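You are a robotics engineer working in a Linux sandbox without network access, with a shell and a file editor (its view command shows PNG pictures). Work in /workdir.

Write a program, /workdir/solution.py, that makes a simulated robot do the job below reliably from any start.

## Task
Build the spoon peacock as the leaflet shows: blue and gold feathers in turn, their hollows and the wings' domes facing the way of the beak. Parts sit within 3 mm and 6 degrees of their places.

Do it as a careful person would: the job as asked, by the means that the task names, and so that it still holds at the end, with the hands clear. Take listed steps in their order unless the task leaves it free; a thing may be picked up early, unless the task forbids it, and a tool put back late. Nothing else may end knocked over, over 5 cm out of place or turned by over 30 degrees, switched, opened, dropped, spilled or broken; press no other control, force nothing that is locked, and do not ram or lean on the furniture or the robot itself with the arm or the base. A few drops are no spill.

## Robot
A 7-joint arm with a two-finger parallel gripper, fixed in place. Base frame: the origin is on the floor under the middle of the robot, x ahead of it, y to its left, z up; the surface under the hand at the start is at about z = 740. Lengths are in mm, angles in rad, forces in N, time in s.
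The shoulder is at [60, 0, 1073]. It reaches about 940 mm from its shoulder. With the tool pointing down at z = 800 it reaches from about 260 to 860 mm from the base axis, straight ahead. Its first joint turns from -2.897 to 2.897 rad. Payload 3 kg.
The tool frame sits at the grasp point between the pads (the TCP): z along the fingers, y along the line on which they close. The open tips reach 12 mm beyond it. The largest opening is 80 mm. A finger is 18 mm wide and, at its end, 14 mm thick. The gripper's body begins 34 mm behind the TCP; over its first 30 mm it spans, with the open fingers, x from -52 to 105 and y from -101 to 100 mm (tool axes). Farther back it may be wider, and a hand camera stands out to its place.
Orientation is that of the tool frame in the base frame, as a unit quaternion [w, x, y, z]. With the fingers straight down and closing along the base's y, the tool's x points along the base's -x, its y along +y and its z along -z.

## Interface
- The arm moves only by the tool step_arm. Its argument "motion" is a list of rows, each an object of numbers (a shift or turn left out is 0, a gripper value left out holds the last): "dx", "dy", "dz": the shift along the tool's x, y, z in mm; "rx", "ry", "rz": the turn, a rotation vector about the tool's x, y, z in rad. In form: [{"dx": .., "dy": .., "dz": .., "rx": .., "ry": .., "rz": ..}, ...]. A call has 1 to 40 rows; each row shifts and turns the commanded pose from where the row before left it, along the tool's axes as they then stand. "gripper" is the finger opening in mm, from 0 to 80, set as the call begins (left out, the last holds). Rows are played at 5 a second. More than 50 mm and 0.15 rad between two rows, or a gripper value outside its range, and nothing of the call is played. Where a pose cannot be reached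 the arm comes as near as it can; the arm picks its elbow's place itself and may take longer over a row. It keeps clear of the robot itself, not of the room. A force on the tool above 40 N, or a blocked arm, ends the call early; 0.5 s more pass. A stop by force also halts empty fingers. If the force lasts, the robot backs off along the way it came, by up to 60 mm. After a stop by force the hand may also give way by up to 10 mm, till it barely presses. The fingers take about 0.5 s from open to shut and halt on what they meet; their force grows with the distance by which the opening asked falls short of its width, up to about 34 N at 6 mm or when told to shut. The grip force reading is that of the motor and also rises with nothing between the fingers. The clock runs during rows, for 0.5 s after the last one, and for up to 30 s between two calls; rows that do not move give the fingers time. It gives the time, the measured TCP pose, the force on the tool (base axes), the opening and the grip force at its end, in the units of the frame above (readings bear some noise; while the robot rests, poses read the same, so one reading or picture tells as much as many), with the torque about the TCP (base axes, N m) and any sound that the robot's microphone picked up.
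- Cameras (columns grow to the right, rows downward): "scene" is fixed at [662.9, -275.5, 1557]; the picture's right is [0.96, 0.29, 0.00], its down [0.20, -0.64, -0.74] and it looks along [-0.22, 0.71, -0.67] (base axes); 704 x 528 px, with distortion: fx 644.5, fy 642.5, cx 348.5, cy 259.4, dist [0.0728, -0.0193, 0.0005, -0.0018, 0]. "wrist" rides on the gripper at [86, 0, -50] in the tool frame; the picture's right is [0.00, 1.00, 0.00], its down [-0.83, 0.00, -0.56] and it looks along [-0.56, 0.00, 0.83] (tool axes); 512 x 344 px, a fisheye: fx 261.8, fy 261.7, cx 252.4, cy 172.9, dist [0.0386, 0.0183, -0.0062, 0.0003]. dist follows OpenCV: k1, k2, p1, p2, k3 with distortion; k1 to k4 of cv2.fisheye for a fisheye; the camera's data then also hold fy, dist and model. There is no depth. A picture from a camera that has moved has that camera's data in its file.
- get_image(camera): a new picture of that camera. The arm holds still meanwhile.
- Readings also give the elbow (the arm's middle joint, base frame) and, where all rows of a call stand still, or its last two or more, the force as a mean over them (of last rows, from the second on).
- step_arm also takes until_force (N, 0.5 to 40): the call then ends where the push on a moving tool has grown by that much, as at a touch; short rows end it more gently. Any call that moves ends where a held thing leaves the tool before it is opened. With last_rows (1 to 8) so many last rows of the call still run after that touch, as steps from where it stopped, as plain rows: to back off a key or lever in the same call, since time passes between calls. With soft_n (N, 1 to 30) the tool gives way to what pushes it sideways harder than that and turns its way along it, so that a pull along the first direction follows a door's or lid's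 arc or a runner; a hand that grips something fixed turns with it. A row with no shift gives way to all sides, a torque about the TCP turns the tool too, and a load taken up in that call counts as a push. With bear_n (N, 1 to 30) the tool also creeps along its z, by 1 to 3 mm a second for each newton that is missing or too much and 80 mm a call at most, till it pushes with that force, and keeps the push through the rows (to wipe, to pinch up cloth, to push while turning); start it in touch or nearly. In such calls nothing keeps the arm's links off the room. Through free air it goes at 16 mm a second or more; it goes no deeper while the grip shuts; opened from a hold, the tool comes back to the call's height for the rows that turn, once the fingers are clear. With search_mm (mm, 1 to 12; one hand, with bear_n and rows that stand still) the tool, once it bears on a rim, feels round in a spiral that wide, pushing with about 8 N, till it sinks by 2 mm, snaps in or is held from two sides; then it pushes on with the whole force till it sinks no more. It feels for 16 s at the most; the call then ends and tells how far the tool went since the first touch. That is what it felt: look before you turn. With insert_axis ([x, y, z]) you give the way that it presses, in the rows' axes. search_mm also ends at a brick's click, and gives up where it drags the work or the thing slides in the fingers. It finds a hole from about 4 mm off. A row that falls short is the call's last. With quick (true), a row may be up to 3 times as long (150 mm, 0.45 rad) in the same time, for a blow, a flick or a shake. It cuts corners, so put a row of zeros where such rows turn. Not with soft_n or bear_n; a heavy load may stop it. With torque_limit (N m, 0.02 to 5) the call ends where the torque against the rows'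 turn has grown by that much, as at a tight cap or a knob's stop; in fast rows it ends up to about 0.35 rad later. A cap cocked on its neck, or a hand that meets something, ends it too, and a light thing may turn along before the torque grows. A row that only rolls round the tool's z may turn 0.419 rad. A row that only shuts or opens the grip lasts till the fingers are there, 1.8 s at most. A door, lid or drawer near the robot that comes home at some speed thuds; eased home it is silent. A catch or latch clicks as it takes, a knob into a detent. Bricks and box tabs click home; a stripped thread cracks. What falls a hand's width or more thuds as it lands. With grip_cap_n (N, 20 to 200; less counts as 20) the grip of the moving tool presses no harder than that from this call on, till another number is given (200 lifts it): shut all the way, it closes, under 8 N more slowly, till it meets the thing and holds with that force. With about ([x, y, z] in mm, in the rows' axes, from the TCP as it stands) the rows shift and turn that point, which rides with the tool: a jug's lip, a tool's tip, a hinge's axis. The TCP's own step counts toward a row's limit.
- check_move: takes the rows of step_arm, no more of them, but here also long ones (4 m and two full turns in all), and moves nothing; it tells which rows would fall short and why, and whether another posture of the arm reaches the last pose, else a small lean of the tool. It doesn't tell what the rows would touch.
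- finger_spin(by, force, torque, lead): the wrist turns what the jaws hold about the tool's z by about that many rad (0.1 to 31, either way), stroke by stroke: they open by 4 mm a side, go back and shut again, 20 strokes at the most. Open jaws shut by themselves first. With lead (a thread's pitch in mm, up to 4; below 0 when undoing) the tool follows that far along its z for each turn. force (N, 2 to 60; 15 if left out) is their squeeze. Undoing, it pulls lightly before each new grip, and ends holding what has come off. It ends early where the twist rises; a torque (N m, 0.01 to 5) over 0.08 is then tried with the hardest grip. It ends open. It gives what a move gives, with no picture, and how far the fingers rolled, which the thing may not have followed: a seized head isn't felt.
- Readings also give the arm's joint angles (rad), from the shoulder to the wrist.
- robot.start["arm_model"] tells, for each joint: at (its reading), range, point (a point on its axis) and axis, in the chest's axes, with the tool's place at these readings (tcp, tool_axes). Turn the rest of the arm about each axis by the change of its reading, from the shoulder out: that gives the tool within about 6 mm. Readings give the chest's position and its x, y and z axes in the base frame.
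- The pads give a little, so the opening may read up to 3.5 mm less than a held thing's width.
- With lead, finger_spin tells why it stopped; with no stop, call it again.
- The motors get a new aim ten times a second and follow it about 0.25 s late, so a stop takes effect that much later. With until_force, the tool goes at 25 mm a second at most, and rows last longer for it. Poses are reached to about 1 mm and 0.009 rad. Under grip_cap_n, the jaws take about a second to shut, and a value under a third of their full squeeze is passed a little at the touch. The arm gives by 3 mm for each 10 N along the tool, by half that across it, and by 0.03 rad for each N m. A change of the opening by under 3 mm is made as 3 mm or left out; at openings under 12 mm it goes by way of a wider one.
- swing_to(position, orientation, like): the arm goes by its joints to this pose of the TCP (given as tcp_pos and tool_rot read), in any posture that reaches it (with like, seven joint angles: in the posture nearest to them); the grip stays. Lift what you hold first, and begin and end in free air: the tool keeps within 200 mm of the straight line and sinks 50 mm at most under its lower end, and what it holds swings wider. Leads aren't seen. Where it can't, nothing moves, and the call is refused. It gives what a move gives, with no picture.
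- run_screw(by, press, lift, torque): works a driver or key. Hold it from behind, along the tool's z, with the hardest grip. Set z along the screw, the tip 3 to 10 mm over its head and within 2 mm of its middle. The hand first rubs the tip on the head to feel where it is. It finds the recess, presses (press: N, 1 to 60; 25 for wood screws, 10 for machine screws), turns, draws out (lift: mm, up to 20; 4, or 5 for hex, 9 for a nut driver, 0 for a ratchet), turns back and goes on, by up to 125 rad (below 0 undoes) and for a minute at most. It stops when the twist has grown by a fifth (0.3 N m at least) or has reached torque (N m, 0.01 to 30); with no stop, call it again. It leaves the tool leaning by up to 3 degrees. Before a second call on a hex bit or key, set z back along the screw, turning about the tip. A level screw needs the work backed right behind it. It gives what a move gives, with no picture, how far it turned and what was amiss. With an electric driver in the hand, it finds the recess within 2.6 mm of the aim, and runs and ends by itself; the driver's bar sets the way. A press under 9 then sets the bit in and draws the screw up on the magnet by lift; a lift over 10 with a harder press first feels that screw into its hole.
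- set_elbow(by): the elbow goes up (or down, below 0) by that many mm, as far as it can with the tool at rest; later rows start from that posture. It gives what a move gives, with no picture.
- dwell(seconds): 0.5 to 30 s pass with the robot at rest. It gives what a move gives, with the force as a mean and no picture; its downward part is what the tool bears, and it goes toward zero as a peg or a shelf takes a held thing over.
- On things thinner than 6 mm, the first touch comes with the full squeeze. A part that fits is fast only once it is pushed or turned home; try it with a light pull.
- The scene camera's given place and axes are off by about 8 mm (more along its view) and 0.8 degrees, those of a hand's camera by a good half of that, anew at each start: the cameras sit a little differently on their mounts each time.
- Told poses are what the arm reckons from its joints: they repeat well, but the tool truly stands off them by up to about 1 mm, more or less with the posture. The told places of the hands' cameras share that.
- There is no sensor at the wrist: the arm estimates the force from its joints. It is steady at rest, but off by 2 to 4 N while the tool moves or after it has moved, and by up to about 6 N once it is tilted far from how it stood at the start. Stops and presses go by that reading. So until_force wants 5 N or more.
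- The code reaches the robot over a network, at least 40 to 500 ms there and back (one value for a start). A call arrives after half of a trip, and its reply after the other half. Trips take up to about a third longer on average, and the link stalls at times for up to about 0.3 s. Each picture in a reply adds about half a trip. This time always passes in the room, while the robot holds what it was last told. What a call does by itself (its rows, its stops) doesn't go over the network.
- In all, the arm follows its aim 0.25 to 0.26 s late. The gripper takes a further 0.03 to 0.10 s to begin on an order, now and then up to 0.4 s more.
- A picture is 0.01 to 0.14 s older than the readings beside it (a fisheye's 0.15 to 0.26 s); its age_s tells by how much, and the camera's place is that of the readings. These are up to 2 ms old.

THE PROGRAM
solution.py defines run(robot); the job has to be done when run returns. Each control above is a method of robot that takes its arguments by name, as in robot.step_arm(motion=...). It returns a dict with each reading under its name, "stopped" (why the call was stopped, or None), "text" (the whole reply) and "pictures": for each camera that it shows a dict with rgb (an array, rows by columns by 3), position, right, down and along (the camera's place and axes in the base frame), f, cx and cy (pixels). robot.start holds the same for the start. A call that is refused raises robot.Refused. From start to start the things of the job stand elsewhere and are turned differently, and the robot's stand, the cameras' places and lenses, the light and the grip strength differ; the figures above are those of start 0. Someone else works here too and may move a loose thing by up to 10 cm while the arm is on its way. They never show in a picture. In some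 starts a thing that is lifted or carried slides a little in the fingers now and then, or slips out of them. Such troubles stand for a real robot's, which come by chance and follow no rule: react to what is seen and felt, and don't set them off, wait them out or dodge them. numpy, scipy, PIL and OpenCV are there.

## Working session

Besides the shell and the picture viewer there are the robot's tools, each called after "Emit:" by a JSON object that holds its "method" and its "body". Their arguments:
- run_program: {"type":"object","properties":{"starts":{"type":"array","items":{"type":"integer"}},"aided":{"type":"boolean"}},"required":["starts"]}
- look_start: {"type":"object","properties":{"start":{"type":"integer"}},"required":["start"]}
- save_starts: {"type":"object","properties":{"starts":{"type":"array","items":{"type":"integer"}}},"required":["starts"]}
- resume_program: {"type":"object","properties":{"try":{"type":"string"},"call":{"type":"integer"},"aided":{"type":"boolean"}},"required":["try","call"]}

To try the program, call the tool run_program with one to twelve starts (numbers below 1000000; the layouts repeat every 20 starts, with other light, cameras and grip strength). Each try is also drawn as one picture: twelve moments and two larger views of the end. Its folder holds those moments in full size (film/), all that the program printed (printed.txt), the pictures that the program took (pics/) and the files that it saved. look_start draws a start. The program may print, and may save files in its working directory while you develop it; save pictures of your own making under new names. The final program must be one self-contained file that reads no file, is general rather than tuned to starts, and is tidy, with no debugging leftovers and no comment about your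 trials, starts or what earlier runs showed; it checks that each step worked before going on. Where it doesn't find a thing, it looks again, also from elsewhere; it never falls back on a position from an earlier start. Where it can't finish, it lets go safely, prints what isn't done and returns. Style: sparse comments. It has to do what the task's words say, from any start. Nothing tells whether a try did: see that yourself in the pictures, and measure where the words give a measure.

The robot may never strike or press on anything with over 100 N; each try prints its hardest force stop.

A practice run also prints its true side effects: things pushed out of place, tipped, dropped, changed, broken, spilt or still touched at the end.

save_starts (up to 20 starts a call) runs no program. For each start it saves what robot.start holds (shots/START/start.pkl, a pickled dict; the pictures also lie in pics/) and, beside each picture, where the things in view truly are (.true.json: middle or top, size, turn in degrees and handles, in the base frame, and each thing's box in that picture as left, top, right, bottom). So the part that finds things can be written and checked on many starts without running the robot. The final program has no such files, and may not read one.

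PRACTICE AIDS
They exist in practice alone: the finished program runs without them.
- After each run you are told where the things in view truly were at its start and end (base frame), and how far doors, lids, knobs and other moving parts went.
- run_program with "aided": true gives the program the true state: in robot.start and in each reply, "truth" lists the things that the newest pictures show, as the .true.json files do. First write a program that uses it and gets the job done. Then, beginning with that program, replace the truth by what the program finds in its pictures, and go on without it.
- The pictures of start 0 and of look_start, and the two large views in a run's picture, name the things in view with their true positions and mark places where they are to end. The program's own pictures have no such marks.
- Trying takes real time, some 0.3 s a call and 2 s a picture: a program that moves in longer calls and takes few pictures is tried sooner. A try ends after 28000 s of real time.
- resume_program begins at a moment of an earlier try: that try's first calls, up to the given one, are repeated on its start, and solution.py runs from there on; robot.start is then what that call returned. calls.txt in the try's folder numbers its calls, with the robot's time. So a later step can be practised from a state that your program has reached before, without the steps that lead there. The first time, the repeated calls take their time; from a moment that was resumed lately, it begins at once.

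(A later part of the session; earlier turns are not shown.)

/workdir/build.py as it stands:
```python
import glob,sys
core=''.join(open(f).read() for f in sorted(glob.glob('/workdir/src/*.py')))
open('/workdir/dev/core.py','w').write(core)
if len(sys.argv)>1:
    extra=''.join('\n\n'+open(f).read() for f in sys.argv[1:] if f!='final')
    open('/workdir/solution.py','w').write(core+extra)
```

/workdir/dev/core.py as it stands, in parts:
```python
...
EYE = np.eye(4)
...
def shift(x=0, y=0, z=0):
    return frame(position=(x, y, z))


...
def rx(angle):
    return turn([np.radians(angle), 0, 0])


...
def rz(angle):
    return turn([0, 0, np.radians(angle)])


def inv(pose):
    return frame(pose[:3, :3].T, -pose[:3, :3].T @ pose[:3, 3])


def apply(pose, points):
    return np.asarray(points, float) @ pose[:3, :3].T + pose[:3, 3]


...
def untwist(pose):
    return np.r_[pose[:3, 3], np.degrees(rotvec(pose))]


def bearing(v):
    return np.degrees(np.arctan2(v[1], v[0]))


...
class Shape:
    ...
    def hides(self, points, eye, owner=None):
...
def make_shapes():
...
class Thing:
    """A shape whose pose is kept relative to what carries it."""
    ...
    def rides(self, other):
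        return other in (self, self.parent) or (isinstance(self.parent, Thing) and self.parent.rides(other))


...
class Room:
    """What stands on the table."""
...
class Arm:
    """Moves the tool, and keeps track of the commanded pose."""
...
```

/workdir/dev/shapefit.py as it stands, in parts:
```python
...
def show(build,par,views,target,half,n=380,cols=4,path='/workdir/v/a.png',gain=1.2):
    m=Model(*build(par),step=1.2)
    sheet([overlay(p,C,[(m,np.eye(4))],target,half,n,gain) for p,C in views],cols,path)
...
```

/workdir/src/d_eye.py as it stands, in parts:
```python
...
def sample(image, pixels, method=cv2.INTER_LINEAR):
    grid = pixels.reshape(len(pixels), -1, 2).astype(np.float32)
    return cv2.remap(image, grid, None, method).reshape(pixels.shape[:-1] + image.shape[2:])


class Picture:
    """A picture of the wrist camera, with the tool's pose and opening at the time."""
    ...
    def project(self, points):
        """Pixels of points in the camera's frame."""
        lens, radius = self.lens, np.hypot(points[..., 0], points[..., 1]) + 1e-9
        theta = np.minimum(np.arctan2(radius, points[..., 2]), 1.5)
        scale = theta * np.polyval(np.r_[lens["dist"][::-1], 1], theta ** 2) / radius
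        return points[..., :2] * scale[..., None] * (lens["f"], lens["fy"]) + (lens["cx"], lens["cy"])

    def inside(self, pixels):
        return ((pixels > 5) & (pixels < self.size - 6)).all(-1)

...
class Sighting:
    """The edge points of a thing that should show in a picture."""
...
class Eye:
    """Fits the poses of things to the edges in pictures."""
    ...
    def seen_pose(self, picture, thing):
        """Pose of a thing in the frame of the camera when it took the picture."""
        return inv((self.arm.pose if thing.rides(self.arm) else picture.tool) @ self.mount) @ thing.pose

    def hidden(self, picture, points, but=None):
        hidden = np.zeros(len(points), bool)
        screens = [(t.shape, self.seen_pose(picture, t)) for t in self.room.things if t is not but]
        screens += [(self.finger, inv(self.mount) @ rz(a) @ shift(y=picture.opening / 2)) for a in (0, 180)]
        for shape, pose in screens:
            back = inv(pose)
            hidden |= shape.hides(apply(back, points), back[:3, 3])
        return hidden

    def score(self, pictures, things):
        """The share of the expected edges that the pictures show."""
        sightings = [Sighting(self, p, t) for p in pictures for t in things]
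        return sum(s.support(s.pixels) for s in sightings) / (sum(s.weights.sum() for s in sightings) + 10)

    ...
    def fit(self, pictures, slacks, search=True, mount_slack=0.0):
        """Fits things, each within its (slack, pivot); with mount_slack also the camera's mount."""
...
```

```bash
cd /workdir && cat dev/exp1.py dev/exphead.py dev/exp2.py dev/survey.py dev/sheet.py dev/l10.py; ls runs; ls runs/014_start0 runs/010_start11; cat shots/0/pics/*scene*.true.json | head -c 5000
```

```text
import pickle
np.set_printoptions(precision=2,suppress=True,linewidth=200)
def run(robot):
    S=make_shapes(); c=pickle.load(open('/workdir/dev/cal11.pkl','rb'))
    room=Room(740.55); a=Arm(robot,room); shots=[]
    def add(name,parent,local,shape=None):
        t=Thing(name,S[shape or name],parent,local); room.things.append(t); return t
    block=add('block',None,c['B']@shift(z=.55)); plinth=add('plinth',None,c['Pl']@shift(z=.55))
    rack=add('rack',None,shift(293,524,740.55)@rz(-67)@shift(.72,35.05)@rz(.11))
    fan=add('fan',block,shift(45,70,50)); body=add('body',block,shift(-65,50,20))
    tubes=[add('tube',block,shift(x,5,20)) for x in(20,70)]; wings=[add('wing',block,shift(x,-70,4)@rx(2.5)) for x in(-75,-20)]
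    crest=add('crest',block,shift(30,-70,4)@rx(1.5))
    gold=[add('feather',rack,shift(x,-40.4,4)@rx(-3.15)) for x in(-50,0,50)]; blue=[add('feather',rack,shift(x,39.6,4)@rx(-3.15)) for x in(-75,-25,25,75)]
    neck=add('neck',None,np.array([[-0.0903,0.914,-0.3955,714.5839],[-0.0087,-0.3978,-0.9174,64.0181],[-0.9959,-0.0794,0.0439,743.9786],[0,0,0,1.]])); neck.local=frame(Rotation.from_matrix(neck.local[:3,:3]).as_matrix(),neck.local[:3,3])
    def shot(tag,*names):
        d=robot.get_image(camera='wrist'); p=dict(d['pictures']['wrist']); p['tag']=tag; p['read']={k:v for k,v in a.reading.items() if k!='pictures'}; p['truth']=d['truth']
        p['things']=[(t.name,t.pose) for t in room.things]
        shots.append(p); pickle.dump(shots,open('shots.pkl','wb'))
        print('  shot',len(shots)-1,tag,[(x['name'],apply(inv(plinth.pose),x['centre']).round(1).tolist(),x['yaw'],x['tilt']) for x in d['truth'] if any(n in x['name'] for n in names)])
    def rep(tag):
        r=a.reading; print(tag,r['time'],r['stopped'],'err',(inv(a.aim)@a.pose)[:3,3].round(1),'F',r['force'],'open',r['opening'],r['grasp_force'],[l for l in r['text'].split('\n') if 'sound' in l or 'hear' in l or 'click' in l])
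    class H:
        @property
        def pose(s): return a.pose
    H=H()
    def travel(G):
        q=a.travel(G); print('  plan',q,'got',np.array(a.reading['joint angles']))
    def pick(t,g,opening,back,lift):
        G=t.pose@g; a.grip(opening) if abs(a.opening-opening)>2 else None
        travel(G@shift(z=-back)); a.settle(G@shift(z=-back),tolerance=.4); shot('pre '+t.name)
        print('  clear',room.clearance([G],opening,room.cloud([t])))
        a.go(G,step=10,until_force=8); a.settle(G); rep('at '+t.name); a.grip(0); rep('held'); shot('held '+t.name); t.rest_on(H); a.held=t
        a.go(raised(a.aim,lift),step=8); rep('lifted'); shot('up '+t.name,t.name)
    def put(t,seat,parent,depth,opening,tip=(0,0,0),extra=3,stop=None,back=50):
        g=inv(t.local); over=lambda h: seat@shift(z=h)@g; pt=apply(t.local,tip)
        travel(over(depth+20)); a.go(over(depth+3),step=6); a.settle(over(depth+3),pt); shot('over '+t.name,t.name)
        print('  clear',room.clearance([over(stop or 0)],a.opening,room.cloud([t])))
        d=(seat[:3,2]*((stop if stop is not None else -extra)-depth-3))
        a.go(shift(*d)@a.aim,step=3,until_force=6); rep('in'); print('  tip in seat',apply(inv(seat)@t.pose,tip)); shot('in '+t.name,t.name)
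        a.grip(opening); rep('open'); t.rest_on(parent); t.pose=seat; a.held=None; shot('let '+t.name,t.name)
        a.go(a.aim@shift(z=-back),step=12); shot('left '+t.name,t.name,'plinth')
    a.go(raised(a.aim,60))
    g=hand((0,-16,68),90); pick(plinth,g,50,100,6)
    P2=shift(489,359,740.55)@rz(-55); G=P2@inv(plinth.local)
    a.go(raised(G,6),angle=4); a.go(G,step=2); a.settle(G); plinth.rest_on(None); a.held=None; a.grip(50); a.go(raised(a.aim,100)); shot('plinth','plinth')
    pick(fan,hand((0,0,38),0),24,60,45); put(fan,plinth.pose@shift(0,38,68),plinth,28,24)
    for t,x in zip(tubes,(-12,12)):
        pick(t,hand((0,0,34),-90,20),22,50,45); put(t,plinth.pose@shift(x,-16,28),plinth,52,20,stop=35)
    pick(body,hand((0,-21.9,66),-90,15),26,50,45); put(body,plinth.pose@shift(0,-16,62),plinth,18,26)
    for t,s in zip(wings[::-1],(1,-1)):
        pick(t,hand((0,-1,59),-90,30),41,50,30); put(t,body.pose@shift(28.3*s,12.1,62.5)@ry(45*s)@shift(z=-20),body,20,44)
    pick(neck,shift(0,-4,96)@ry(-45)@hand((0,0,5),180),24,50,30); put(neck,body.pose@shift(0,-21.9,50),body,20,24)
    pick(crest,hand((0,0,31),0),16,50,30); put(crest,neck.pose@shift(0,-4,87),neck,15,16)
    for t,ang,yaw in ((gold[2],-36,0),(gold[1],0,0),(gold[0],36,0)):
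        pick(t,hand((0,2.5,116),yaw),24,60,30); shot('f2')
        a.go(raised(a.aim,120)); shot('f3','gold')
        if ang==0: put(t,fan.pose@ry(ang)@shift(z=30),fan,24,24,extra=15)
        else:
            a.go(raised(a.aim,-120)); a.go(raised(a.aim,-30),step=3,until_force=6); rep('back'); a.grip(24); t.rest_on(rack); a.held=None; a.go(raised(a.aim,60))
import pickle
np.set_printoptions(precision=2,suppress=True,linewidth=200)
def run(robot):
    S=make_shapes(); c=pickle.load(open('/workdir/dev/cal11.pkl','rb'))
    robot.start={**pickle.load(open('/workdir/shots/11/start.pkl','rb')),**robot.start}
    room=Room(740.55); a=Arm(robot,room); shots=[]
    def add(name,parent,local,shape=None):
        t=Thing(name,S[shape or name],parent,local); room.things.append(t); return t
    block=add('block',None,c['B']@shift(z=.55)); plinth=add('plinth',None,c['Pl']@shift(z=.55))
    rack=add('rack',None,shift(293,524,740.55)@rz(-67)@shift(.72,35.05)@rz(.11))
    fan=add('fan',block,shift(45,70,50)); body=add('body',block,shift(-65,50,20))
    tubes=[add('tube',block,shift(x,5,20)) for x in(20,70)]; wings=[add('wing',block,shift(x,-70,4)@rx(2.5)) for x in(-75,-20)]
    crest=add('crest',block,shift(30,-70,4)@rx(1.5))
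    gold=[add('feather',rack,shift(x,-40.4,4)@rx(-3.15)) for x in(-50,0,50)]; blue=[add('feather',rack,shift(x,39.6,4)@rx(-3.15)) for x in(-75,-25,25,75)]
    neck=add('neck',None,np.array([[-0.0903,0.914,-0.3955,714.5839],[-0.0087,-0.3978,-0.9174,64.0181],[-0.9959,-0.0794,0.0439,743.9786],[0,0,0,1.]])); neck.local=frame(Rotation.from_matrix(neck.local[:3,:3]).as_matrix(),neck.local[:3,3])
    def shot(tag,*names):
        d=robot.get_image(camera='wrist'); p=dict(d['pictures']['wrist']); p['tag']=tag; p['read']={k:v for k,v in a.reading.items() if k!='pictures'}; p['truth']=d['truth']
        p['things']=[(t.name,t.pose) for t in room.things]
        shots.append(p); pickle.dump(shots,open('shots.pkl','wb'))
        print('  shot',len(shots)-1,tag,[(x['name'],apply(inv(plinth.pose),x['centre']).round(1).tolist(),x['yaw'],x['tilt']) for x in d['truth'] if any(n in x['name'] for n in names)])
    def rep(tag):
        r=a.reading; print(tag,r['time'],r['stopped'],'err',(inv(a.aim)@a.pose)[:3,3].round(1),'F',r['force'],'open',r['opening'],r['grasp_force'],[l for l in r['text'].split('\n') if 'sound' in l or 'hear' in l or 'click' in l])
    class H:
        @property
        def pose(s): return a.pose
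    H=H()
    def travel(G):
        q=a.travel(G); print('  plan',q,'got',np.array(a.reading['joint angles']))
    def pick(t,g,opening,back,lift):
        G=t.pose@g; a.grip(opening) if abs(a.opening-opening)>2 else None
        travel(G@shift(z=-back)); a.settle(G@shift(z=-back),tolerance=.4); shot('pre '+t.name)
        print('  clear',room.clearance([G],opening,room.cloud([t])))
        a.go(G,step=10,until_force=8); a.settle(G); rep('at '+t.name); a.grip(0); rep('held'); shot('held '+t.name); t.rest_on(H); a.held=t
        a.go(raised(a.aim,lift),step=8); rep('lifted'); shot('up '+t.name,t.name)
    def put(t,seat,parent,depth,opening,tip=(0,0,0),extra=3,stop=None,back=50):
        g=inv(t.local); over=lambda h: seat@shift(z=h)@g; pt=apply(t.local,tip)
        travel(over(depth+20)); a.go(over(depth+3),step=6); a.settle(over(depth+3),pt); shot('over '+t.name,t.name)
        print('  clear',room.clearance([over(stop or 0)],a.opening,room.cloud([t])))
        d=(seat[:3,2]*((stop if stop is not None else -extra)-depth-3))
        a.go(shift(*d)@a.aim,step=3,until_force=6); rep('in'); print('  tip in seat',apply(inv(seat)@t.pose,tip)); shot('in '+t.name,t.name)
        a.grip(opening); rep('open'); t.rest_on(parent); t.pose=seat; a.held=None; shot('let '+t.name,t.name)
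        a.go(a.aim@shift(z=-back),step=12); shot('left '+t.name,t.name,'plinth')
    plinth.pose=shift(489.6,359.3,740.55)@rz(-55)
    fan.parent=H; fan.local=inv(hand((0,0,38),0)); a.held=fan
    z0=a.pose[2,3]
    a.go(raised(a.aim,-40),step=1.5,until_force=24); rep('home'); print(a.pose[2,3]-z0)
    a.grip(24); a.go(raised(a.aim,60)); fan.rest_on(plinth); fan.local=shift(0,38,68); a.held=None; shot('fan','fan','plinth')
    travel(plinth.pose@hand((0,20,130),-90,0)); shot('fan front')
    travel(plinth.pose@hand((10,38,145),0,-10)); shot('fan side')
    def push(t,seat,limit):
        for k in range(14):
            a.go(shift(*(seat[:3,2]*-1.5))@a.aim,step=1.5); f=a.force@seat[:3,2]; print('   push',apply(inv(seat)@t.pose,(0,0,0)),round(f,1))
            if f>limit: break
        a.go(a.pose)
    def put2(t,seat,parent,depth,opening,limit):
        g=inv(t.local); over=lambda h: seat@shift(z=h)@g; pt=t.local[:3,3]
        travel(over(depth+20)); shot('near '+t.name); a.go(over(depth+3),step=6); a.settle(over(depth+3),pt); shot('over '+t.name,t.name)
        a.go(shift(*(seat[:3,2]*-50))@a.aim,step=2,until_force=6); rep('in'); z=apply(inv(seat)@t.pose,(0,0,0)); print('  tip in seat',z); shot('in '+t.name,t.name)
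        if z[2]>depth-4: print('missed'); return False
        push(t,seat,limit); shot('pushed',t.name,'plinth')
        a.grip(opening); t.rest_on(parent); a.held=None; shot('let '+t.name,t.name)
        a.go(a.aim@shift(z=-50),step=12); shot('left '+t.name,t.name,'plinth'); return True
    for t,ang,yaw in ((gold[1],0,0),(gold[0],-36,0),(blue[3],54,180)):
        pick(t,hand((0,2.5,116),yaw),24,60,30)
        a.go(raised(a.aim,120)); shot('f3','feather')
        if not put2(t,fan.pose@ry(ang)@shift(z=30),fan,24,24,20): break
import pickle
def run(robot):
    room=Room(740); a=Arm(robot,room); shots=[]
    c=robot.start['pictures']['scene']; x=c['position']+c['along']*(740-c['position'][2])/c['along'][2]; az=bearing(x)
    a.go(raised(a.aim,1150-a.aim[2,3]))
    order=[-32,0,32] if bearing(a.aim[:3,3])<az else [32,0,-32]
    for d in order:
        a.travel(rz(az+d)@hand((570,0,1130),180,-22))
        p=robot.get_image(camera='wrist'); shots.append(dict(data=p['pictures']['wrist'],tool=a.pose,opening=a.opening,truth=p['truth']))
    pickle.dump(dict(start=robot.start,shots=shots),open('survey.pkl','wb'))
import sys; sys.path.insert(0,'/workdir/dev')
from base import *
def sheet(ims,cols,path):
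    ims=list(ims)
    while len(ims)%cols: ims.append(np.zeros_like(ims[0]))
    cv2.imwrite(path,np.vstack([np.hstack(ims[k:k+cols]) for k in range(0,len(ims),cols)]))
def label(im,t):
    im=np.ascontiguousarray(im); cv2.putText(im,str(t),(3,14),0,0.45,(0,255,255),1,cv2.LINE_AA); return im
def zoom(p,target,half,n=400,C=None,gain=1.0):
    """upright pinhole crop round a 3D point"""
    C=campose(p) if C is None else C
    z=np.array(target,float)-C[:3,3]; d=np.linalg.norm(z); z/=d
    x=-C[:3,0]; x=unit(x-z*(x@z)); y=np.cross(z,x)
    g=np.linspace(-half,half,n); u,v=np.meshgrid(g,g)
    P=np.array(target)+u[...,None]*x+v[...,None]*y
    m=proj(p,P,C).astype(np.float32)
    im=cv2.remap(p['rgb'][...,::-1],m[...,0],m[...,1],cv2.INTER_CUBIC)
    return np.clip(im*gain,0,255).astype(np.uint8)
import sys; sys.path.insert(0,'/workdir/dev')
from shapefit import *
S=pickle.load(open('/workdir/runs/010_start11/shots.pkl','rb')); cal=pickle.load(open('/workdir/dev/cal11.pkl','rb'))
C=[campose(p)@cal['mount'] for p in S]
P=T(Rz(D(-55)),[489,358.5,740.55])
002_start3
003_start3
004_start18
005_start11
006_start11
007_start0
008_start11
009_start11
010_start11
011_start11
012_start11
013_start11
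014_start0
014_start1
014_start2
014_start3
014_start4
014_start5
014_start6
014_start7
014_start8
014_start9
015_start30
015_start31
015_start32
015_start33
015_start34
015_start35
015_start36
015_start37
015_start38
015_start39
runs/010_start11:
calls.txt
film
film.png
pics
printed.txt
shots.pkl
solution.py

runs/014_start0:
calls.txt
film
film.png
pics
printed.txt
solution.py
survey.pkl
{"time_s": 0.0, "things": [{"name": "peacock plinth", "centre": [395.0, 388.0, 780.0], "size": [140.0, 110.0, 80.0], "yaw": -53.0, "tilt": 0, "foot_top_z": [740.0, 820.0], "box": [259, 292, 348, 380]}, {"name": "tail fan", "centre": [695.0, 269.0, 803.0], "size": [97.0, 15.0, 82.0], "yaw": -45.0, "tilt": 0, "foot_top_z": [762.0, 844.0], "box": [457, 390, 505, 448]}, {"name": "blue feather", "centre": [201.0, 720.0, 812.0], "size": [28.0, 7.0, 136.0], "yaw": -41.0, "tilt": 3, "foot_top_z": [744.0, 880.0], "box": [262, 144, 270, 197]}, {"name": "gold feather", "centre": [167.0, 643.0, 812.0], "size": [28.0, 7.0, 136.0], "yaw": -41.0, "tilt": 3, "foot_top_z": [744.0, 880.0], "box": [230, 162, 238, 216]}, {"name": "blue feather", "centre": [239.0, 687.0, 812.0], "size": [28.0, 7.0, 136.0], "yaw": -41.0, "tilt": 3, "foot_top_z": [744.0, 880.0], "box": [274, 156, 281, 210]}, {"name": "gold feather", "centre": [205.0, 610.0, 812.0], "size": [28.0, 7.0, 136.0], "yaw": -41.0, "tilt": 3, "foot_top_z": [744.0, 880.0], "box": [241, 175, 249, 230]}, {"name": "blue feather", "centre": [276.0, 654.0, 812.0], "size": [28.0, 7.0, 136.0], "yaw": -41.0, "tilt": 3, "foot_top_z": [744.0, 880.0], "box": [286, 170, 294, 224]}, {"name": "gold feather", "centre": [243.0, 577.0, 812.0], "size": [28.0, 7.0, 136.0], "yaw": -41.0, "tilt": 3, "foot_top_z": [744.0, 880.0], "box": [253, 189, 261, 244]}, {"name": "blue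 feather", "centre": [314.0, 621.0, 812.0], "size": [28.0, 7.0, 136.0], "yaw": -41.0, "tilt": 3, "foot_top_z": [744.0, 880.0], "box": [299, 183, 307, 237]}, {"name": "leg tube", "centre": [631.0, 242.0, 777.0], "size": [12.0, 12.0, 34.0], "yaw": -45.0, "tilt": 0, "foot_top_z": [760.0, 794.0], "box": [422, 427, 432, 449]}, {"name": "leg tube", "centre": [666.0, 206.0, 777.0], "size": [12.0, 12.0, 34.0], "yaw": -45.0, "tilt": 0, "foot_top_z": [760.0, 794.0], "box": [441, 457, 453, 479]}, {"name": "peacock body", "centre": [604.0, 334.0, 795.0], "size": [66.0, 70.0, 70.0], "yaw": -45.0, "tilt": 0, "foot_top_z": [760.0, 830.0], "box": [400, 345, 445, 398]}, {"name": "wing", "centre": [507.0, 253.0, 785.0], "size": [36.0, 9.0, 82.0], "yaw": -45.0, "tilt": 3, "foot_top_z": [744.0, 826.0], "box": [338, 385, 352, 417]}, {"name": "wing", "centre": [546.0, 214.0, 785.0], "size": [36.0, 9.0, 82.0], "yaw": -45.0, "tilt": 3, "foot_top_z": [744.0, 826.0], "box": [357, 415, 371, 447]}, {"name": "peacock neck", "centre": [812.0, 304.0, 747.0], "size": [16.0, 36.0, 102.0], "yaw": 104.0, "tilt": 88, "foot_top_z": [736.0, 759.0], "box": [522, 430, 598, 472]}, {"name": "crest", "centre": [584.0, 181.0, 769.0], "size": [27.0, 5.0, 50.0], "yaw": -45.0, "tilt": 1, "foot_top_z": [744.0, 794.0], "box": [376, 453, 389, 477]}]}
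```

View /workdir/start0/pics/000_scene.png

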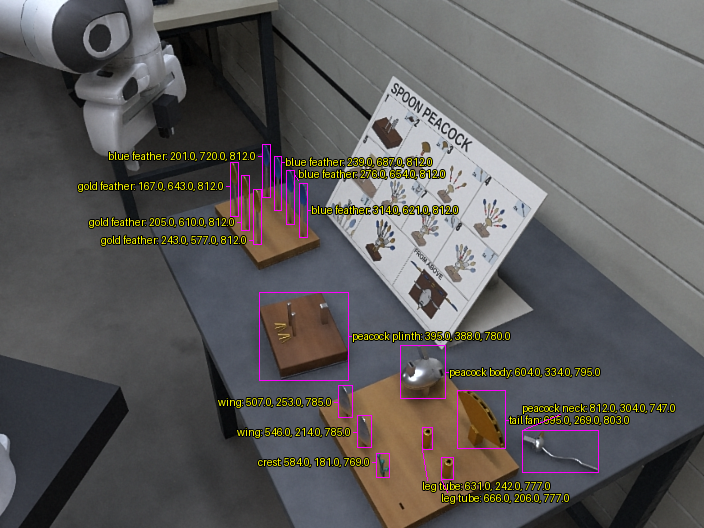

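```bash
cd /workdir && python build.py && cat > dev/lay.py <<'E'
import sys; sys.path.insert(0,'/workdir/dev')
from core import *
import pickle,glob
def load(n):
    return pickle.load(open(glob.glob(f'/workdir/runs/01[45]_start{n}/survey.pkl')[0],'rb'))
ALL=list(range(10))+list(range(30,40))
def truths(d):
    out={}
    for s in d['shots']+[dict(truth=d['start']['truth'])]:
        for t in s['truth']:
            out.setdefault(t['name'],{})[tuple(t['centre'])]=t
    return {k:list(v.values()) for k,v in out.items()}
if __name__=='__main__':
  for n in ALL:
    d=load(n); T=truths(d); row=f'{n:2d}'
    for k in ('peacock plinth','parts block','feather block','leaflet','peacock neck'):
        if k in T:
            t=T[k][0]; c=t['centre']; az=bearing(c)
            row+=f" | {k.split()[-1][:4]} r{np.hypot(c[0],c[1]):4.0f} az{az:4.0f} rel{(t['yaw']+90-az+180)%360-180:5.0f}"
        else: row+=' | --'
    print(row)
E
python dev/lay.py
```

```text
 0 | plin r 554 az  44 rel   -7 | -- | -- | -- | neck r 867 az  21 rel  173
 1 | plin r 579 az  -9 rel  127 | -- | -- | -- | neck r 382 az -19 rel -128
 2 | plin r 589 az   6 rel  -14 | -- | -- | -- | neck r 353 az   2 rel    5
 3 | plin r 628 az  31 rel -145 | -- | -- | -- | neck r 764 az  24 rel -120
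 4 | plin r 689 az  52 rel   55 | -- | -- | -- | neck r 497 az  47 rel -130
 5 | plin r 598 az -13 rel -117 | -- | -- | -- | neck r 466 az -28 rel   58
 6 | plin r 698 az  43 rel  133 | -- | -- | -- | neck r 414 az  20 rel  117
 7 | plin r 701 az  31 rel  -10 | -- | -- | -- | neck r 622 az  17 rel  -56
 8 | plin r 723 az  34 rel  -52 | -- | -- | -- | neck r 542 az  11 rel    7
 9 | plin r 634 az  10 rel  -29 | -- | -- | -- | neck r 552 az -52 rel   -3
30 | plin r 494 az  52 rel  -71 | -- | -- | -- | neck r 744 az  16 rel -132
31 | plin r 596 az  36 rel  -85 | -- | -- | -- | neck r 682 az   2 rel  -95
32 | plin r 433 az -17 rel   48 | -- | -- | -- | neck r 578 az -19 rel  153
33 | plin r 538 az  39 rel  -40 | -- | -- | -- | neck r 488 az   9 rel   86
34 | plin r 599 az  47 rel  176 | -- | -- | -- | neck r 628 az  12 rel -172
35 | plin r 589 az  31 rel  -31 | -- | -- | -- | neck r 666 az  27 rel   69
36 | plin r 730 az  37 rel -110 | -- | -- | -- | neck r 600 az  22 rel  108
37 | plin r 692 az  33 rel -175 | -- | -- | -- | neck r 852 az  23 rel   -3
38 | plin r 504 az  13 rel   75 | -- | -- | -- | neck r 466 az -31 rel -106
39 | plin r 644 az  44 rel   78 | -- | -- | -- | neck r 463 az  37 rel  -92
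```

```bash
cd /workdir && cat > dev/t2.py <<'E'
from lay import *
d=load(0); print(d['start'].keys()); 
for s in d['shots']: print([t['name'] for t in s['truth']])
print([ (k,v) for k,v in d['start']['pictures']['scene'].items() if k!='rgb'])
print(d['shots'][0]['truth'][0])
import json
print(open('/workdir/runs/014_start0/printed.txt').read()[-3000:])
E
cd dev && python t2.py; cat /workdir/dev/base.py | head -80
```

```text
dict_keys(['stopped', 'text', 'time', 'tcp_pos', 'tool_rot', 'force', 'moment', 'opening', 'grasp_force', 'joint angles', 'elbow', 'chest position', 'chest axes', 'truth', 'pictures', 'arm_model'])
['peacock plinth', 'tail fan', 'blue feather', 'gold feather', 'blue feather', 'gold feather', 'blue feather', 'gold feather', 'blue feather', 'leg tube', 'leg tube', 'peacock body', 'wing', 'wing', 'peacock neck', 'crest']
['peacock plinth', 'tail fan', 'blue feather', 'gold feather', 'blue feather', 'gold feather', 'blue feather', 'gold feather', 'blue feather', 'leg tube', 'leg tube', 'peacock body', 'wing', 'wing', 'peacock neck', 'crest']
['peacock plinth', 'tail fan', 'blue feather', 'gold feather', 'blue feather', 'gold feather', 'blue feather', 'gold feather', 'blue feather', 'leg tube', 'leg tube', 'peacock body', 'wing', 'wing', 'peacock neck', 'crest']
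[('position', array([ 662.9, -275.5, 1557. ])), ('right', array([0.9564, 0.2919, 0.    ])), ('down', array([ 0.1953, -0.64  , -0.7431])), ('along', array([-0.2169,  0.7107, -0.6692])), ('f', 644.5), ('cx', 348.5), ('cy', 259.4), ('fy', 642.5), ('dist', array([ 0.0728, -0.0193,  0.0005, -0.0018,  0.    ])), ('model', 'radial'), ('age_s', 0.068)]
{'name': 'peacock plinth', 'centre': [395.0, 388.0, 780.0], 'size': [140.0, 110.0, 80.0], 'yaw': -53.0, 'tilt': 0, 'foot_top_z': [740.0, 820.0]}
6.7 [1.585, 0.302, 0.052, 1.468, 0.023, 1.751, 0.103]
10.5 [1.204, 0.197, -0.162, 1.62, 0.054, 1.712, 0.059]
14.3 [0.958, 0.14, -0.531, 1.716, 0.068, 1.693, -0.009]

import numpy as np, cv2, time, pickle, os, sys
from scipy.spatial.transform import Rotation as Rot

def unit(v):
    v=np.asarray(v,float); return v/np.linalg.norm(v)
def quat2R(q): return Rot.from_quat([q[1],q[2],q[3],q[0]]).as_matrix()
def R2quat(R):
    q=Rot.from_matrix(R).as_quat(); return [q[3],q[0],q[1],q[2]]
def rv(v): return Rot.from_rotvec(np.asarray(v,float)).as_matrix()
def logR(R): return Rot.from_matrix(R).as_rotvec()
def Rz(a): return rv([0,0,a])
def Ry(a): return rv([0,a,0])
def Rx(a): return rv([a,0,0])
def T(R=np.eye(3),p=(0,0,0)):
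    M=np.eye(4); M[:3,:3]=R; M[:3,3]=p; return M
def inv(M): return T(M[:3,:3].T,-M[:3,:3].T@M[:3,3])
def app(M,P): return np.asarray(P,float)@M[:3,:3].T+M[:3,3]
DOWN=np.diag([-1.,1,-1])
CAM=T(np.array([[0,1,0],[-0.8275,0,-0.5615],[-0.5615,0,0.8275]]).T,[86,0,-50])

class Kin:
    def __init__(s,start):
        m=start['arm_model']; c=np.array(start['chest position'])
        s.q0=np.array(m['at']); s.rng=np.array(m['range']); s.pt=np.array(m['point'])+c
        s.ax=np.array([unit(a) for a in m['axis']])
        u,_,vt=np.linalg.svd(np.array(m['tool_axes']).T)
        s.M=T(u@vt,np.array(m['tcp'])+c)
    def fk(s,q):
        G=np.eye(4); A=[];P=[]
        for i in range(7):
            A.append(G[:3,:3]@s.ax[i]); P.append(app(G,s.pt[i]))
            R=rv(s.ax[i]*(q[i]-s.q0[i])); G=G@T(R,s.pt[i]-R@s.pt[i])
        return G@s.M,np.array(A),np.array(P)

class Arm:
    def __init__(s,robot):
        s.r=robot; s.last=robot.start; s.cmd=s.pose(); s.shots=[]
    def pose(s,d=None):
        d=d or s.last
        return T(quat2R(d['tool_rot']),d['tcp_pos'])
    def rows(s,A,B,step=40,turn=0.12):
        w=logR(A[:3,:3].T@B[:3,:3]); d=B[:3,3]-A[:3,3]
        n=max(1,int(np.ceil(max(np.linalg.norm(d)/step,np.linalg.norm(w)/turn))))
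        out=[];R=A[:3,:3]
        for i in range(n):
            e=R.T@d/n
            out.append(dict(dx=e[0],dy=e[1],dz=e[2],rx=w[0]/n,ry=w[1]/n,rz=w[2]/n)); R=R@rv(w/n)
        return [{k:float(v) for k,v in r.items()} for r in out]
    def go(s,*Bs,step=40,turn=0.12,**kw):
        A=s.cmd; rows=[]
        for B in Bs:
            rows+=s.rows(A,B,step,turn); A=B
        for i in range(0,len(rows),40):
            s.last=s.r.step_arm(motion=rows[i:i+40],**kw)
            if s.last['stopped']: break
        P=s.pose(); s.cmd=P if s.last['stopped'] else A
        s.err=(P[:3,3]-A[:3,3],logR(P[:3,:3]@A[:3,:3].T))
        return s.last
    def shot(s,cam='wrist',tag=''):
        d=s.r.get_image(camera=cam)
        p=dict(d['pictures'][cam]); p['tag']=tag; p['cam']=cam
        p['read']={k:v for k,v in s.last.items() if k not in('pictures',)}; p['truth']=d.get('truth')
        s.shots.append(p); return p
def camview(target,dist,az,el,roll=0):
    """camera looks at target from azimuth az (direction from target to camera), elevation el"""
    z=-np.array([np.cos(el)*np.cos(az),np.cos(el)*np.sin(az),np.sin(el)])
    x=np.array([np.sin(az),-np.cos(az),0.]); y=np.cross(z,x)
    C=T(np.c_[x,y,z]@Rz(roll),np.array(target)-z*dist)
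    return C@inv(CAM)

def campose(p): return T(np.c_[p['right'],p['down'],p['along']],p['position'])
def rays(p,uv):
    uv=np.asarray(uv,float).reshape(-1,1,2); K=np.array([[p['f'],0,p['cx']],[0,p['fy'],p['cy']],[0,0,1]])
    if p['model']=='fisheye': n=cv2.fisheye.undistortPoints(uv,K,np.array(p['dist'],float))
    else: n=cv2.undistortPoints(uv,K,np.array(p['dist'],float))
    n=n.reshape(-1,2); return np.c_[n,np.ones(len(n))]
def onplane(p,uv,z,C=None):
    C=campose(p) if C is None else C
    d=rays(p,uv)@C[:3,:3].T
    return C[:3,3]+d*((z-C[2,3])/d[:,2])[:,None]
```

```bash
cd /workdir && cat > src/e_survey.py <<'E'


# ---------------------------------------------------------------- finding things on the table

def level(reach, angle, sag=0.0):
    """Slack of a thing that stands on the table."""
    return (reach, reach, sag, sag / 5, sag / 5, angle), EYE


class Finder:
    """Lays pictures onto a level plane and matches templates there."""

    def __init__(self, eye, centre):
        self.eye, self.centre = eye, np.array(centre[:2])

    def plane(self, pictures, height, cell, ignore):
        """Per picture, the log colours over the plane; nan where it does not show."""
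        steps = np.arange(-620, 621, cell)
        x, y = np.meshgrid(self.centre[0] + steps, self.centre[1] + steps)
        grid = np.dstack([x, y, np.full(x.shape, self.eye.room.table + height)])
        layers = []
        for picture in pictures:
            points = apply(inv(picture.tool @ self.eye.mount), grid)
            pixels = picture.project(points)
            layer = np.log(sample(cv2.GaussianBlur(picture.rgb, (0, 0), cell / 4), pixels) + 8)
            covered = sample(self.eye.cover(picture, ignore), pixels, cv2.INTER_NEAREST) > 0
            layer[covered | ~picture.inside(pixels)] = np.nan
            layers.append(layer)
        return grid, np.array(layers)

    @staticmethod
    def merge(layers):
        seen = np.isfinite(layers)
        return (np.where(seen, layers, 0).sum(0) / np.maximum(seen.sum(0), 1)).astype(np.float32)

    def match(self, grid, feature, template, yaws, count):
        """Poses on the table at which the template answers best."""
        middle = (len(template) - 1) / 2
        answers = np.array([cv2.filter2D(feature, -1, cv2.warpAffine(
            template.astype(np.float32), cv2.getRotationMatrix2D((middle, middle), -yaw, 1), template.shape))
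            for yaw in yaws])
        best, poses = answers.max(0), []
        for _ in range(count):
            at = np.unravel_index(best.argmax(), best.shape)
            poses.append((best[at], shift(*grid[at][:2], self.eye.room.table) @ rz(yaws[answers[:, at[0], at[1]].argmax()])))
            best[np.linalg.norm(grid - grid[at], axis=2) < 40] = -np.inf
        return poses

    @staticmethod
    def contrast(inside, around):
        return inside / inside.sum() - (around & ~inside) / (around & ~inside).sum()

    def boards(self, pictures, thing, ignore):
        """Likely poses of a wooden board."""
        board = thing.shape.corners[:8]
        width, depth, height = board.max(0)
        grid, layers = self.plane(pictures, height, 5, ignore)
        warmth = layers[..., 0] - layers[..., 2]
        warmth -= np.nanquantile(warmth[:, 70:-70, 70:-70], 0.3)
        x, y = np.abs(np.meshgrid(*[np.arange(-180, 181, 5)] * 2))
        template = self.contrast((x < width) & (y < depth), (x < width + 20) & (y < depth + 20))
        found = self.match(grid, self.merge(np.clip(warmth / 0.4 - 0.2, 0, 1)), template, np.arange(0, 180, 4.0), 2)
        turns = (0, 90, 180, 270) if width - depth < 10 else (0, 180)
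        return [(merit, pose @ rz(angle)) for merit, pose in found for angle in turns]

    def sheets(self, pictures, ignore):
        """Likely poses of the leaflet, by its white lower edge."""
        grid, layers = self.plane(pictures, 0, 5, ignore)
        light = layers.min(3)
        light -= np.nanmedian(light[:, 70:-70, 70:-70])
        x, y = np.meshgrid(*[np.arange(-260, 261, 5)] * 2)
        template = self.contrast((abs(x) < 210) & (y > 0) & (y < 35), (abs(x) < 255) & (abs(y) < 35))
        return self.match(grid, self.merge(np.clip(light / 0.7, 0, 1)), template, np.arange(0, 360, 3.0), 2)
E
python - <<'E'
s=open('/workdir/src/d_eye.py').read()
old=s[s.index("    def hidden(self"):s.index("    def score(self")]
new='''    def screens(self, picture, things):
        fingers = [(self.finger, inv(self.mount) @ rz(a) @ shift(y=picture.opening / 2)) for a in (0, 180)]
        return fingers + [(t.shape, self.seen_pose(picture, t)) for t in things]

    def hidden(self, picture, points, but=None):
        hidden = np.zeros(len(points), bool)
        for shape, pose in self.screens(picture, [t for t in self.room.things if t is not but]):
            hidden |= shape.hides(apply(inv(pose), points), inv(pose)[:3, 3])
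        return hidden

    def cover(self, picture, things):
        """Mask of the pixels that the things and the fingers take up."""
        mask = np.zeros(picture.rgb.shape[:2], np.uint8)
        for shape, pose in self.screens(picture, things):
            points = apply(pose, shape.points)
            for index in range(len(shape.faces)):
                ahead = points[(shape.owner == index) & (points[:, 2] > 0)]
                if len(ahead):
                    cv2.fillConvexPoly(mask, cv2.convexHull(picture.project(ahead).round().astype(np.int32)), 1)
        return cv2.dilate(mask, np.ones((5, 5)))

'''
open('/workdir/src/d_eye.py','w').write(s.replace(old,new))
E
cat > dev/fake.py <<'E'
from lay import *
import time
np.set_printoptions(precision=2,suppress=True,linewidth=200)
S=make_shapes()
class R: pass
def setup(start):
    r=R(); r.start=start; room=Room(740.); arm=Arm(r,room); eye=Eye(r,arm,room); return room,arm,eye
def furnish():
    T={}
    def add(n,shape,parent=None,local=EYE): T[n]=Thing(n,S[shape],T.get(parent),local)
    for n in ('block','rack','plinth','leaflet','neck'): add(n,n)
    add('fan','fan','block',shift(45,70,50)); add('body','body','block',shift(-65,50,20)); add('crest','crest','block',shift(30,-70,4)@rx(1.5))
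    for k,x in enumerate((20,70)): add(f'tube{k}','tube','block',shift(x,5,20))
    for k,x in enumerate((-75,-20)): add(f'wing{k}','wing','block',shift(x,-70,4)@rx(2.5))
    for k,x in enumerate((-50,0,50)): add(f'gold{k}','feather','rack',shift(x,-40.4,4)@rx(-3.15))
    for k,x in enumerate((-75,-25,25,75)): add(f'blue{k}','feather','rack',shift(x,39.6,4)@rx(-3.15))
    return T
def true_poses(truth):
    g=lambda n:[t for t in truth if t['name']==n]
    out={}
    if g('peacock plinth'): t=g('peacock plinth')[0]; out['plinth']=shift(*t['centre'][:2],740)@rz(t['yaw'])
    if len(g('leg tube'))==2:
        out['block']=shift(*np.mean([t['centre'][:2] for t in g('leg tube')],0),740)@rz(g('peacock body')[0]['yaw'])@shift(-45,-5)
    if len(g('blue feather'))==4:
        out['rack']=shift(*np.mean([t['centre'][:2] for t in g('blue feather')],0),740)@rz(g('blue feather')[0]['yaw'])@shift(0,-45)
    if g('peacock neck'): t=g('peacock neck')[0]; out['neck']=shift(*t['centre'])@rz(t['yaw'])
    return out
def draw(eye,p,things,k=2,gain=1.):
    im=cv2.resize(np.clip(p.rgb[...,::-1]*gain,0,255).astype(np.uint8),None,fx=k,fy=k,interpolation=cv2.INTER_CUBIC)
    for t in things:
        s=Sighting(eye,p,t)
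        for u,v in (s.pixels+.5)*k: im[int(v),int(u)]=(0,255,0)
    return im
def sheet(ims,cols,path):
    ims=list(ims)
    while len(ims)%cols: ims.append(np.zeros_like(ims[0]))
    cv2.imwrite(path,np.vstack([np.hstack(ims[k:k+cols]) for k in range(0,len(ims),cols)]))
def label(im,t):
    im=np.ascontiguousarray(im); cv2.putText(im,str(t),(3,14),0,0.45,(0,255,255),1,cv2.LINE_AA); return im
def lookat(start):
    c=start['pictures']['scene']; return c['position']+c['along']*(740-c['position'][2])/c['along'][2]
E
cat > dev/t3.py <<'E'
from fake import *
for n in (ALL if len(sys.argv)<2 else map(int,sys.argv[1:])):
    d=load(n); room,arm,eye=setup(d['start']); t0=time.time()
    P=[Picture(s['data'],s['tool'],s['opening']) for s in d['shots']]
    T=furnish(); tp=true_poses(d['shots'][1]['truth']+[]); 
    for s in d['shots']: tp={**true_poses(s['truth']),**tp}
    F=Finder(eye,rz(bearing(lookat(d['start'])))[:3,0]*620); row=f'{n:2d}'
    for name in ('block','rack','plinth','leaflet'):
        t=T[name]; group=[x for x in T.values() if x.rides(t)]
        cands=F.sheets(P,room.things) if name=='leaflet' else F.boards(P,t,room.things)
        room.things+=group; res=[]
        for m,pose in cands:
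            if m<0.7*cands[0][0]: continue
            t.pose=pose; eye.fit(P,{t:level(6,3,2)}); res.append((m+np.mean([eye.score(P,[x]) for x in group]),m,t.pose))
        res.sort(key=lambda r:-r[0]); t.pose=res[0][2]
        e=untwist(inv(tp[name])@t.pose)[[0,1,5]].round().astype(int) if name in tp else ''
        row+=f' | {name[:4]} m{cands[0][0]:.2f}/{cands[-1][0]:.2f} s'+','.join(f'{r[0]-r[1]:.2f}' for r in res[:2])+f' {e}'
    print(row,f'{time.time()-t0:.0f}s',flush=True)
    if len(sys.argv)>1: sheet([draw(eye,p,room.things,1) for p in P],2,'/workdir/v/a.png')
E
python build.py; cd dev; python t3.py
```

```text
 0 | bloc m0.63/0.62 s0.35,0.21 [ 0 -4 -1] | rack m0.72/0.66 s0.34,0.22 [ 2 -5 -1] | plin m0.80/0.46 s0.46,0.44 [-1 -2 -1] | leaf m0.66/0.62 s0.40,0.25  2s
 1 | bloc m0.63/0.62 s0.49,0.23 [2 3 0] | rack m0.74/0.67 s0.49,0.22 [2 3 0] | plin m0.77/0.46 s0.58,0.50 [ 2 -3  0] | leaf m0.53/0.53 s0.73,0.25  2s
 2 | bloc m0.65/0.59 s0.46,0.24 [ 5  5 -1] | rack m0.73/0.63 s0.37,0.22 [3 6 0] | plin m0.76/0.51 s0.53,0.47 [ 4  7 -1] | leaf m0.66/0.62 s0.27,0.24  2s
 3 | bloc m0.66/0.56 s0.17,0.16 [-535  110   66] | rack m0.72/0.54 s0.15,0.14 [269  84  48] | plin m0.50/0.44 s0.34,0.33 [-182  178 -113] | leaf m0.78/0.71 s0.20,0.25  2s
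 4 | bloc m0.62/0.57 s0.39,0.25 [-2  1  1] | rack m0.81/0.65 s0.42,0.23 [ 0 -4  1] | plin m0.76/0.46 s0.55,0.47 [-4  0  0] | leaf m0.68/0.63 s0.28,0.21  2s
 5 | bloc m0.62/0.58 s0.17,0.16 [-505  217   93] | rack m0.69/0.58 s0.16,0.14 [ 259  -39 -155] | plin m0.49/0.46 s0.24,0.23 [-153  313 -120] | leaf m0.72/0.69 s0.24,0.20  2s
 6 | bloc m0.63/0.61 s0.44,0.23 [-1 -5  0] | rack m0.78/0.68 s0.41,0.23 [ 2 -5  0] | plin m0.76/0.48 s0.56,0.50 [-6  3  0] | leaf m0.49/0.47 s0.23,0.20  2s
 7 | bloc m0.66/0.48 s0.20,0.20 [-516  153  -98] | rack m0.68/0.58 s0.16,0.16 [271 -48 146] | plin m0.60/0.42 s0.30,0.25 [253 152 131] | leaf m0.78/0.72 s0.28,0.23  2s
 8 | bloc m0.61/0.60 s0.43,0.20 [-2  2  1] | rack m0.75/0.67 s0.49,0.23 [-2 -2  0] | plin m0.74/0.48 s0.54,0.48 [-3 -1  0] | leaf m0.64/0.59 s0.30,0.25  2s
 9 | bloc m0.65/0.63 s0.40,0.25 [10 -1  0] | rack m0.72/0.66 s0.41,0.19 [ 8 -2 -1] | plin m0.76/0.50 s0.46,0.42 [7 7 0] | leaf m0.62/0.57 s0.22,0.24  2s
30 | bloc m0.68/0.60 s0.35,0.27 [1 7 1] | rack m0.70/0.65 s0.38,0.22 [-2  5  1] | plin m0.75/0.45 s0.54,0.51 [-7  3  0] | leaf m0.63/0.59 s0.65,0.17  2s
31 | bloc m0.64/0.60 s0.38,0.24 [3 5 0] | rack m0.73/0.67 s0.41,0.22 [-1  3  1] | plin m0.76/0.46 s0.54,0.47 [-4  3  0] | leaf m0.58/0.55 s0.25,0.21  2s
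32 | bloc m0.62/0.62 s0.24,0.22 [-12   0   0] | rack m0.76/0.67 s0.49,0.23 [1 1 0] | plin m0.80/0.49 s0.71,0.62 [3 0 0] | leaf m0.49/0.49 s0.67,0.22  2s
33 | bloc m0.60/0.59 s0.34,0.21 [8 4 0] | rack m0.69/0.66 s0.39,0.21 [0 9 0] | plin m0.74/0.46 s0.50,0.40 [-2  9  0] | leaf m0.56/0.55 s0.28,0.26  2s
34 | bloc m0.66/0.61 s0.38,0.22 [-2  1  0] | rack m0.69/0.65 s0.39,0.22 [-3 -3  0] | plin m0.77/0.48 s0.53,0.47 [ 3 -4  0] | leaf m0.61/0.59 s0.24,0.24  2s
35 | bloc m0.62/0.59 s0.22,0.21 [-539  -28  -37] | rack m0.67/0.64 s0.15,0.15 [234 127 166] | plin m0.50/0.46 s0.34,0.27 [144 191 -39] | leaf m0.62/0.61 s0.57,0.21  2s
36 | bloc m0.64/0.50 s0.20,0.17 [-528  107  -74] | rack m0.71/0.62 s0.17,0.16 [ 261 -129 -140] | plin m0.52/0.48 s0.35,0.31 [-44 202  35] | leaf m0.60/0.60 s0.47,0.32  2s
37 | bloc m0.61/0.61 s0.46,0.23 [-5  2  1] | rack m0.75/0.69 s0.55,0.24 [-3 -5  1] | plin m0.77/0.48 s0.61,0.51 [5 1 1] | leaf m0.65/0.56 s0.85,0.62  2s
38 | bloc m0.65/0.57 s0.26,0.23 [-11   4   0] | rack m0.72/0.58 s0.29,0.25 [-2  5 -1] | plin m0.73/0.44 s0.37,0.37 [ 6  1 -1] | leaf m0.65/0.62 s0.66,0.36  2s
39 | bloc m0.64/0.60 s0.49,0.25 [ 2 -1  0] | rack m0.75/0.61 s0.49,0.26 [2 0 0] | plin m0.76/0.47 s0.64,0.55 [ 1 -2  0] | leaf m0.43/0.41 s0.80,0.20  2s
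```

```bash
cd /workdir && cat > dev/t4.py <<'E'
from fake import *
ims=[]
for n in map(int,sys.argv[1:]):
    d=load(n); room,arm,eye=setup(d['start'])
    P=[Picture(s['data'],s['tool'],s['opening']) for s in d['shots']]
    F=Finder(eye,rz(bearing(lookat(d['start'])))[:3,0]*620)
    grid,L=F.plane(P,20,5,[])
    rgb=np.exp(F.merge(L))[...,::-1]
    w=L[...,0]-L[...,2]; w-=np.nanquantile(w[:,70:-70,70:-70],.3)
    l=L.min(3); l-=np.nanmedian(l[:,70:-70,70:-70])
    g=lambda a: np.repeat(np.clip(a*255,0,255)[...,None],3,2)
    ims+=[label(np.clip(x,0,255).astype(np.uint8),n) for x in (rgb,g(F.merge(w)),g(F.merge(l)))]
sheet(ims,6,'/workdir/v/a.png')
E
cd dev; python t4.py 0 3 5 7 35 36 38 32
```

```text
(no output)
```

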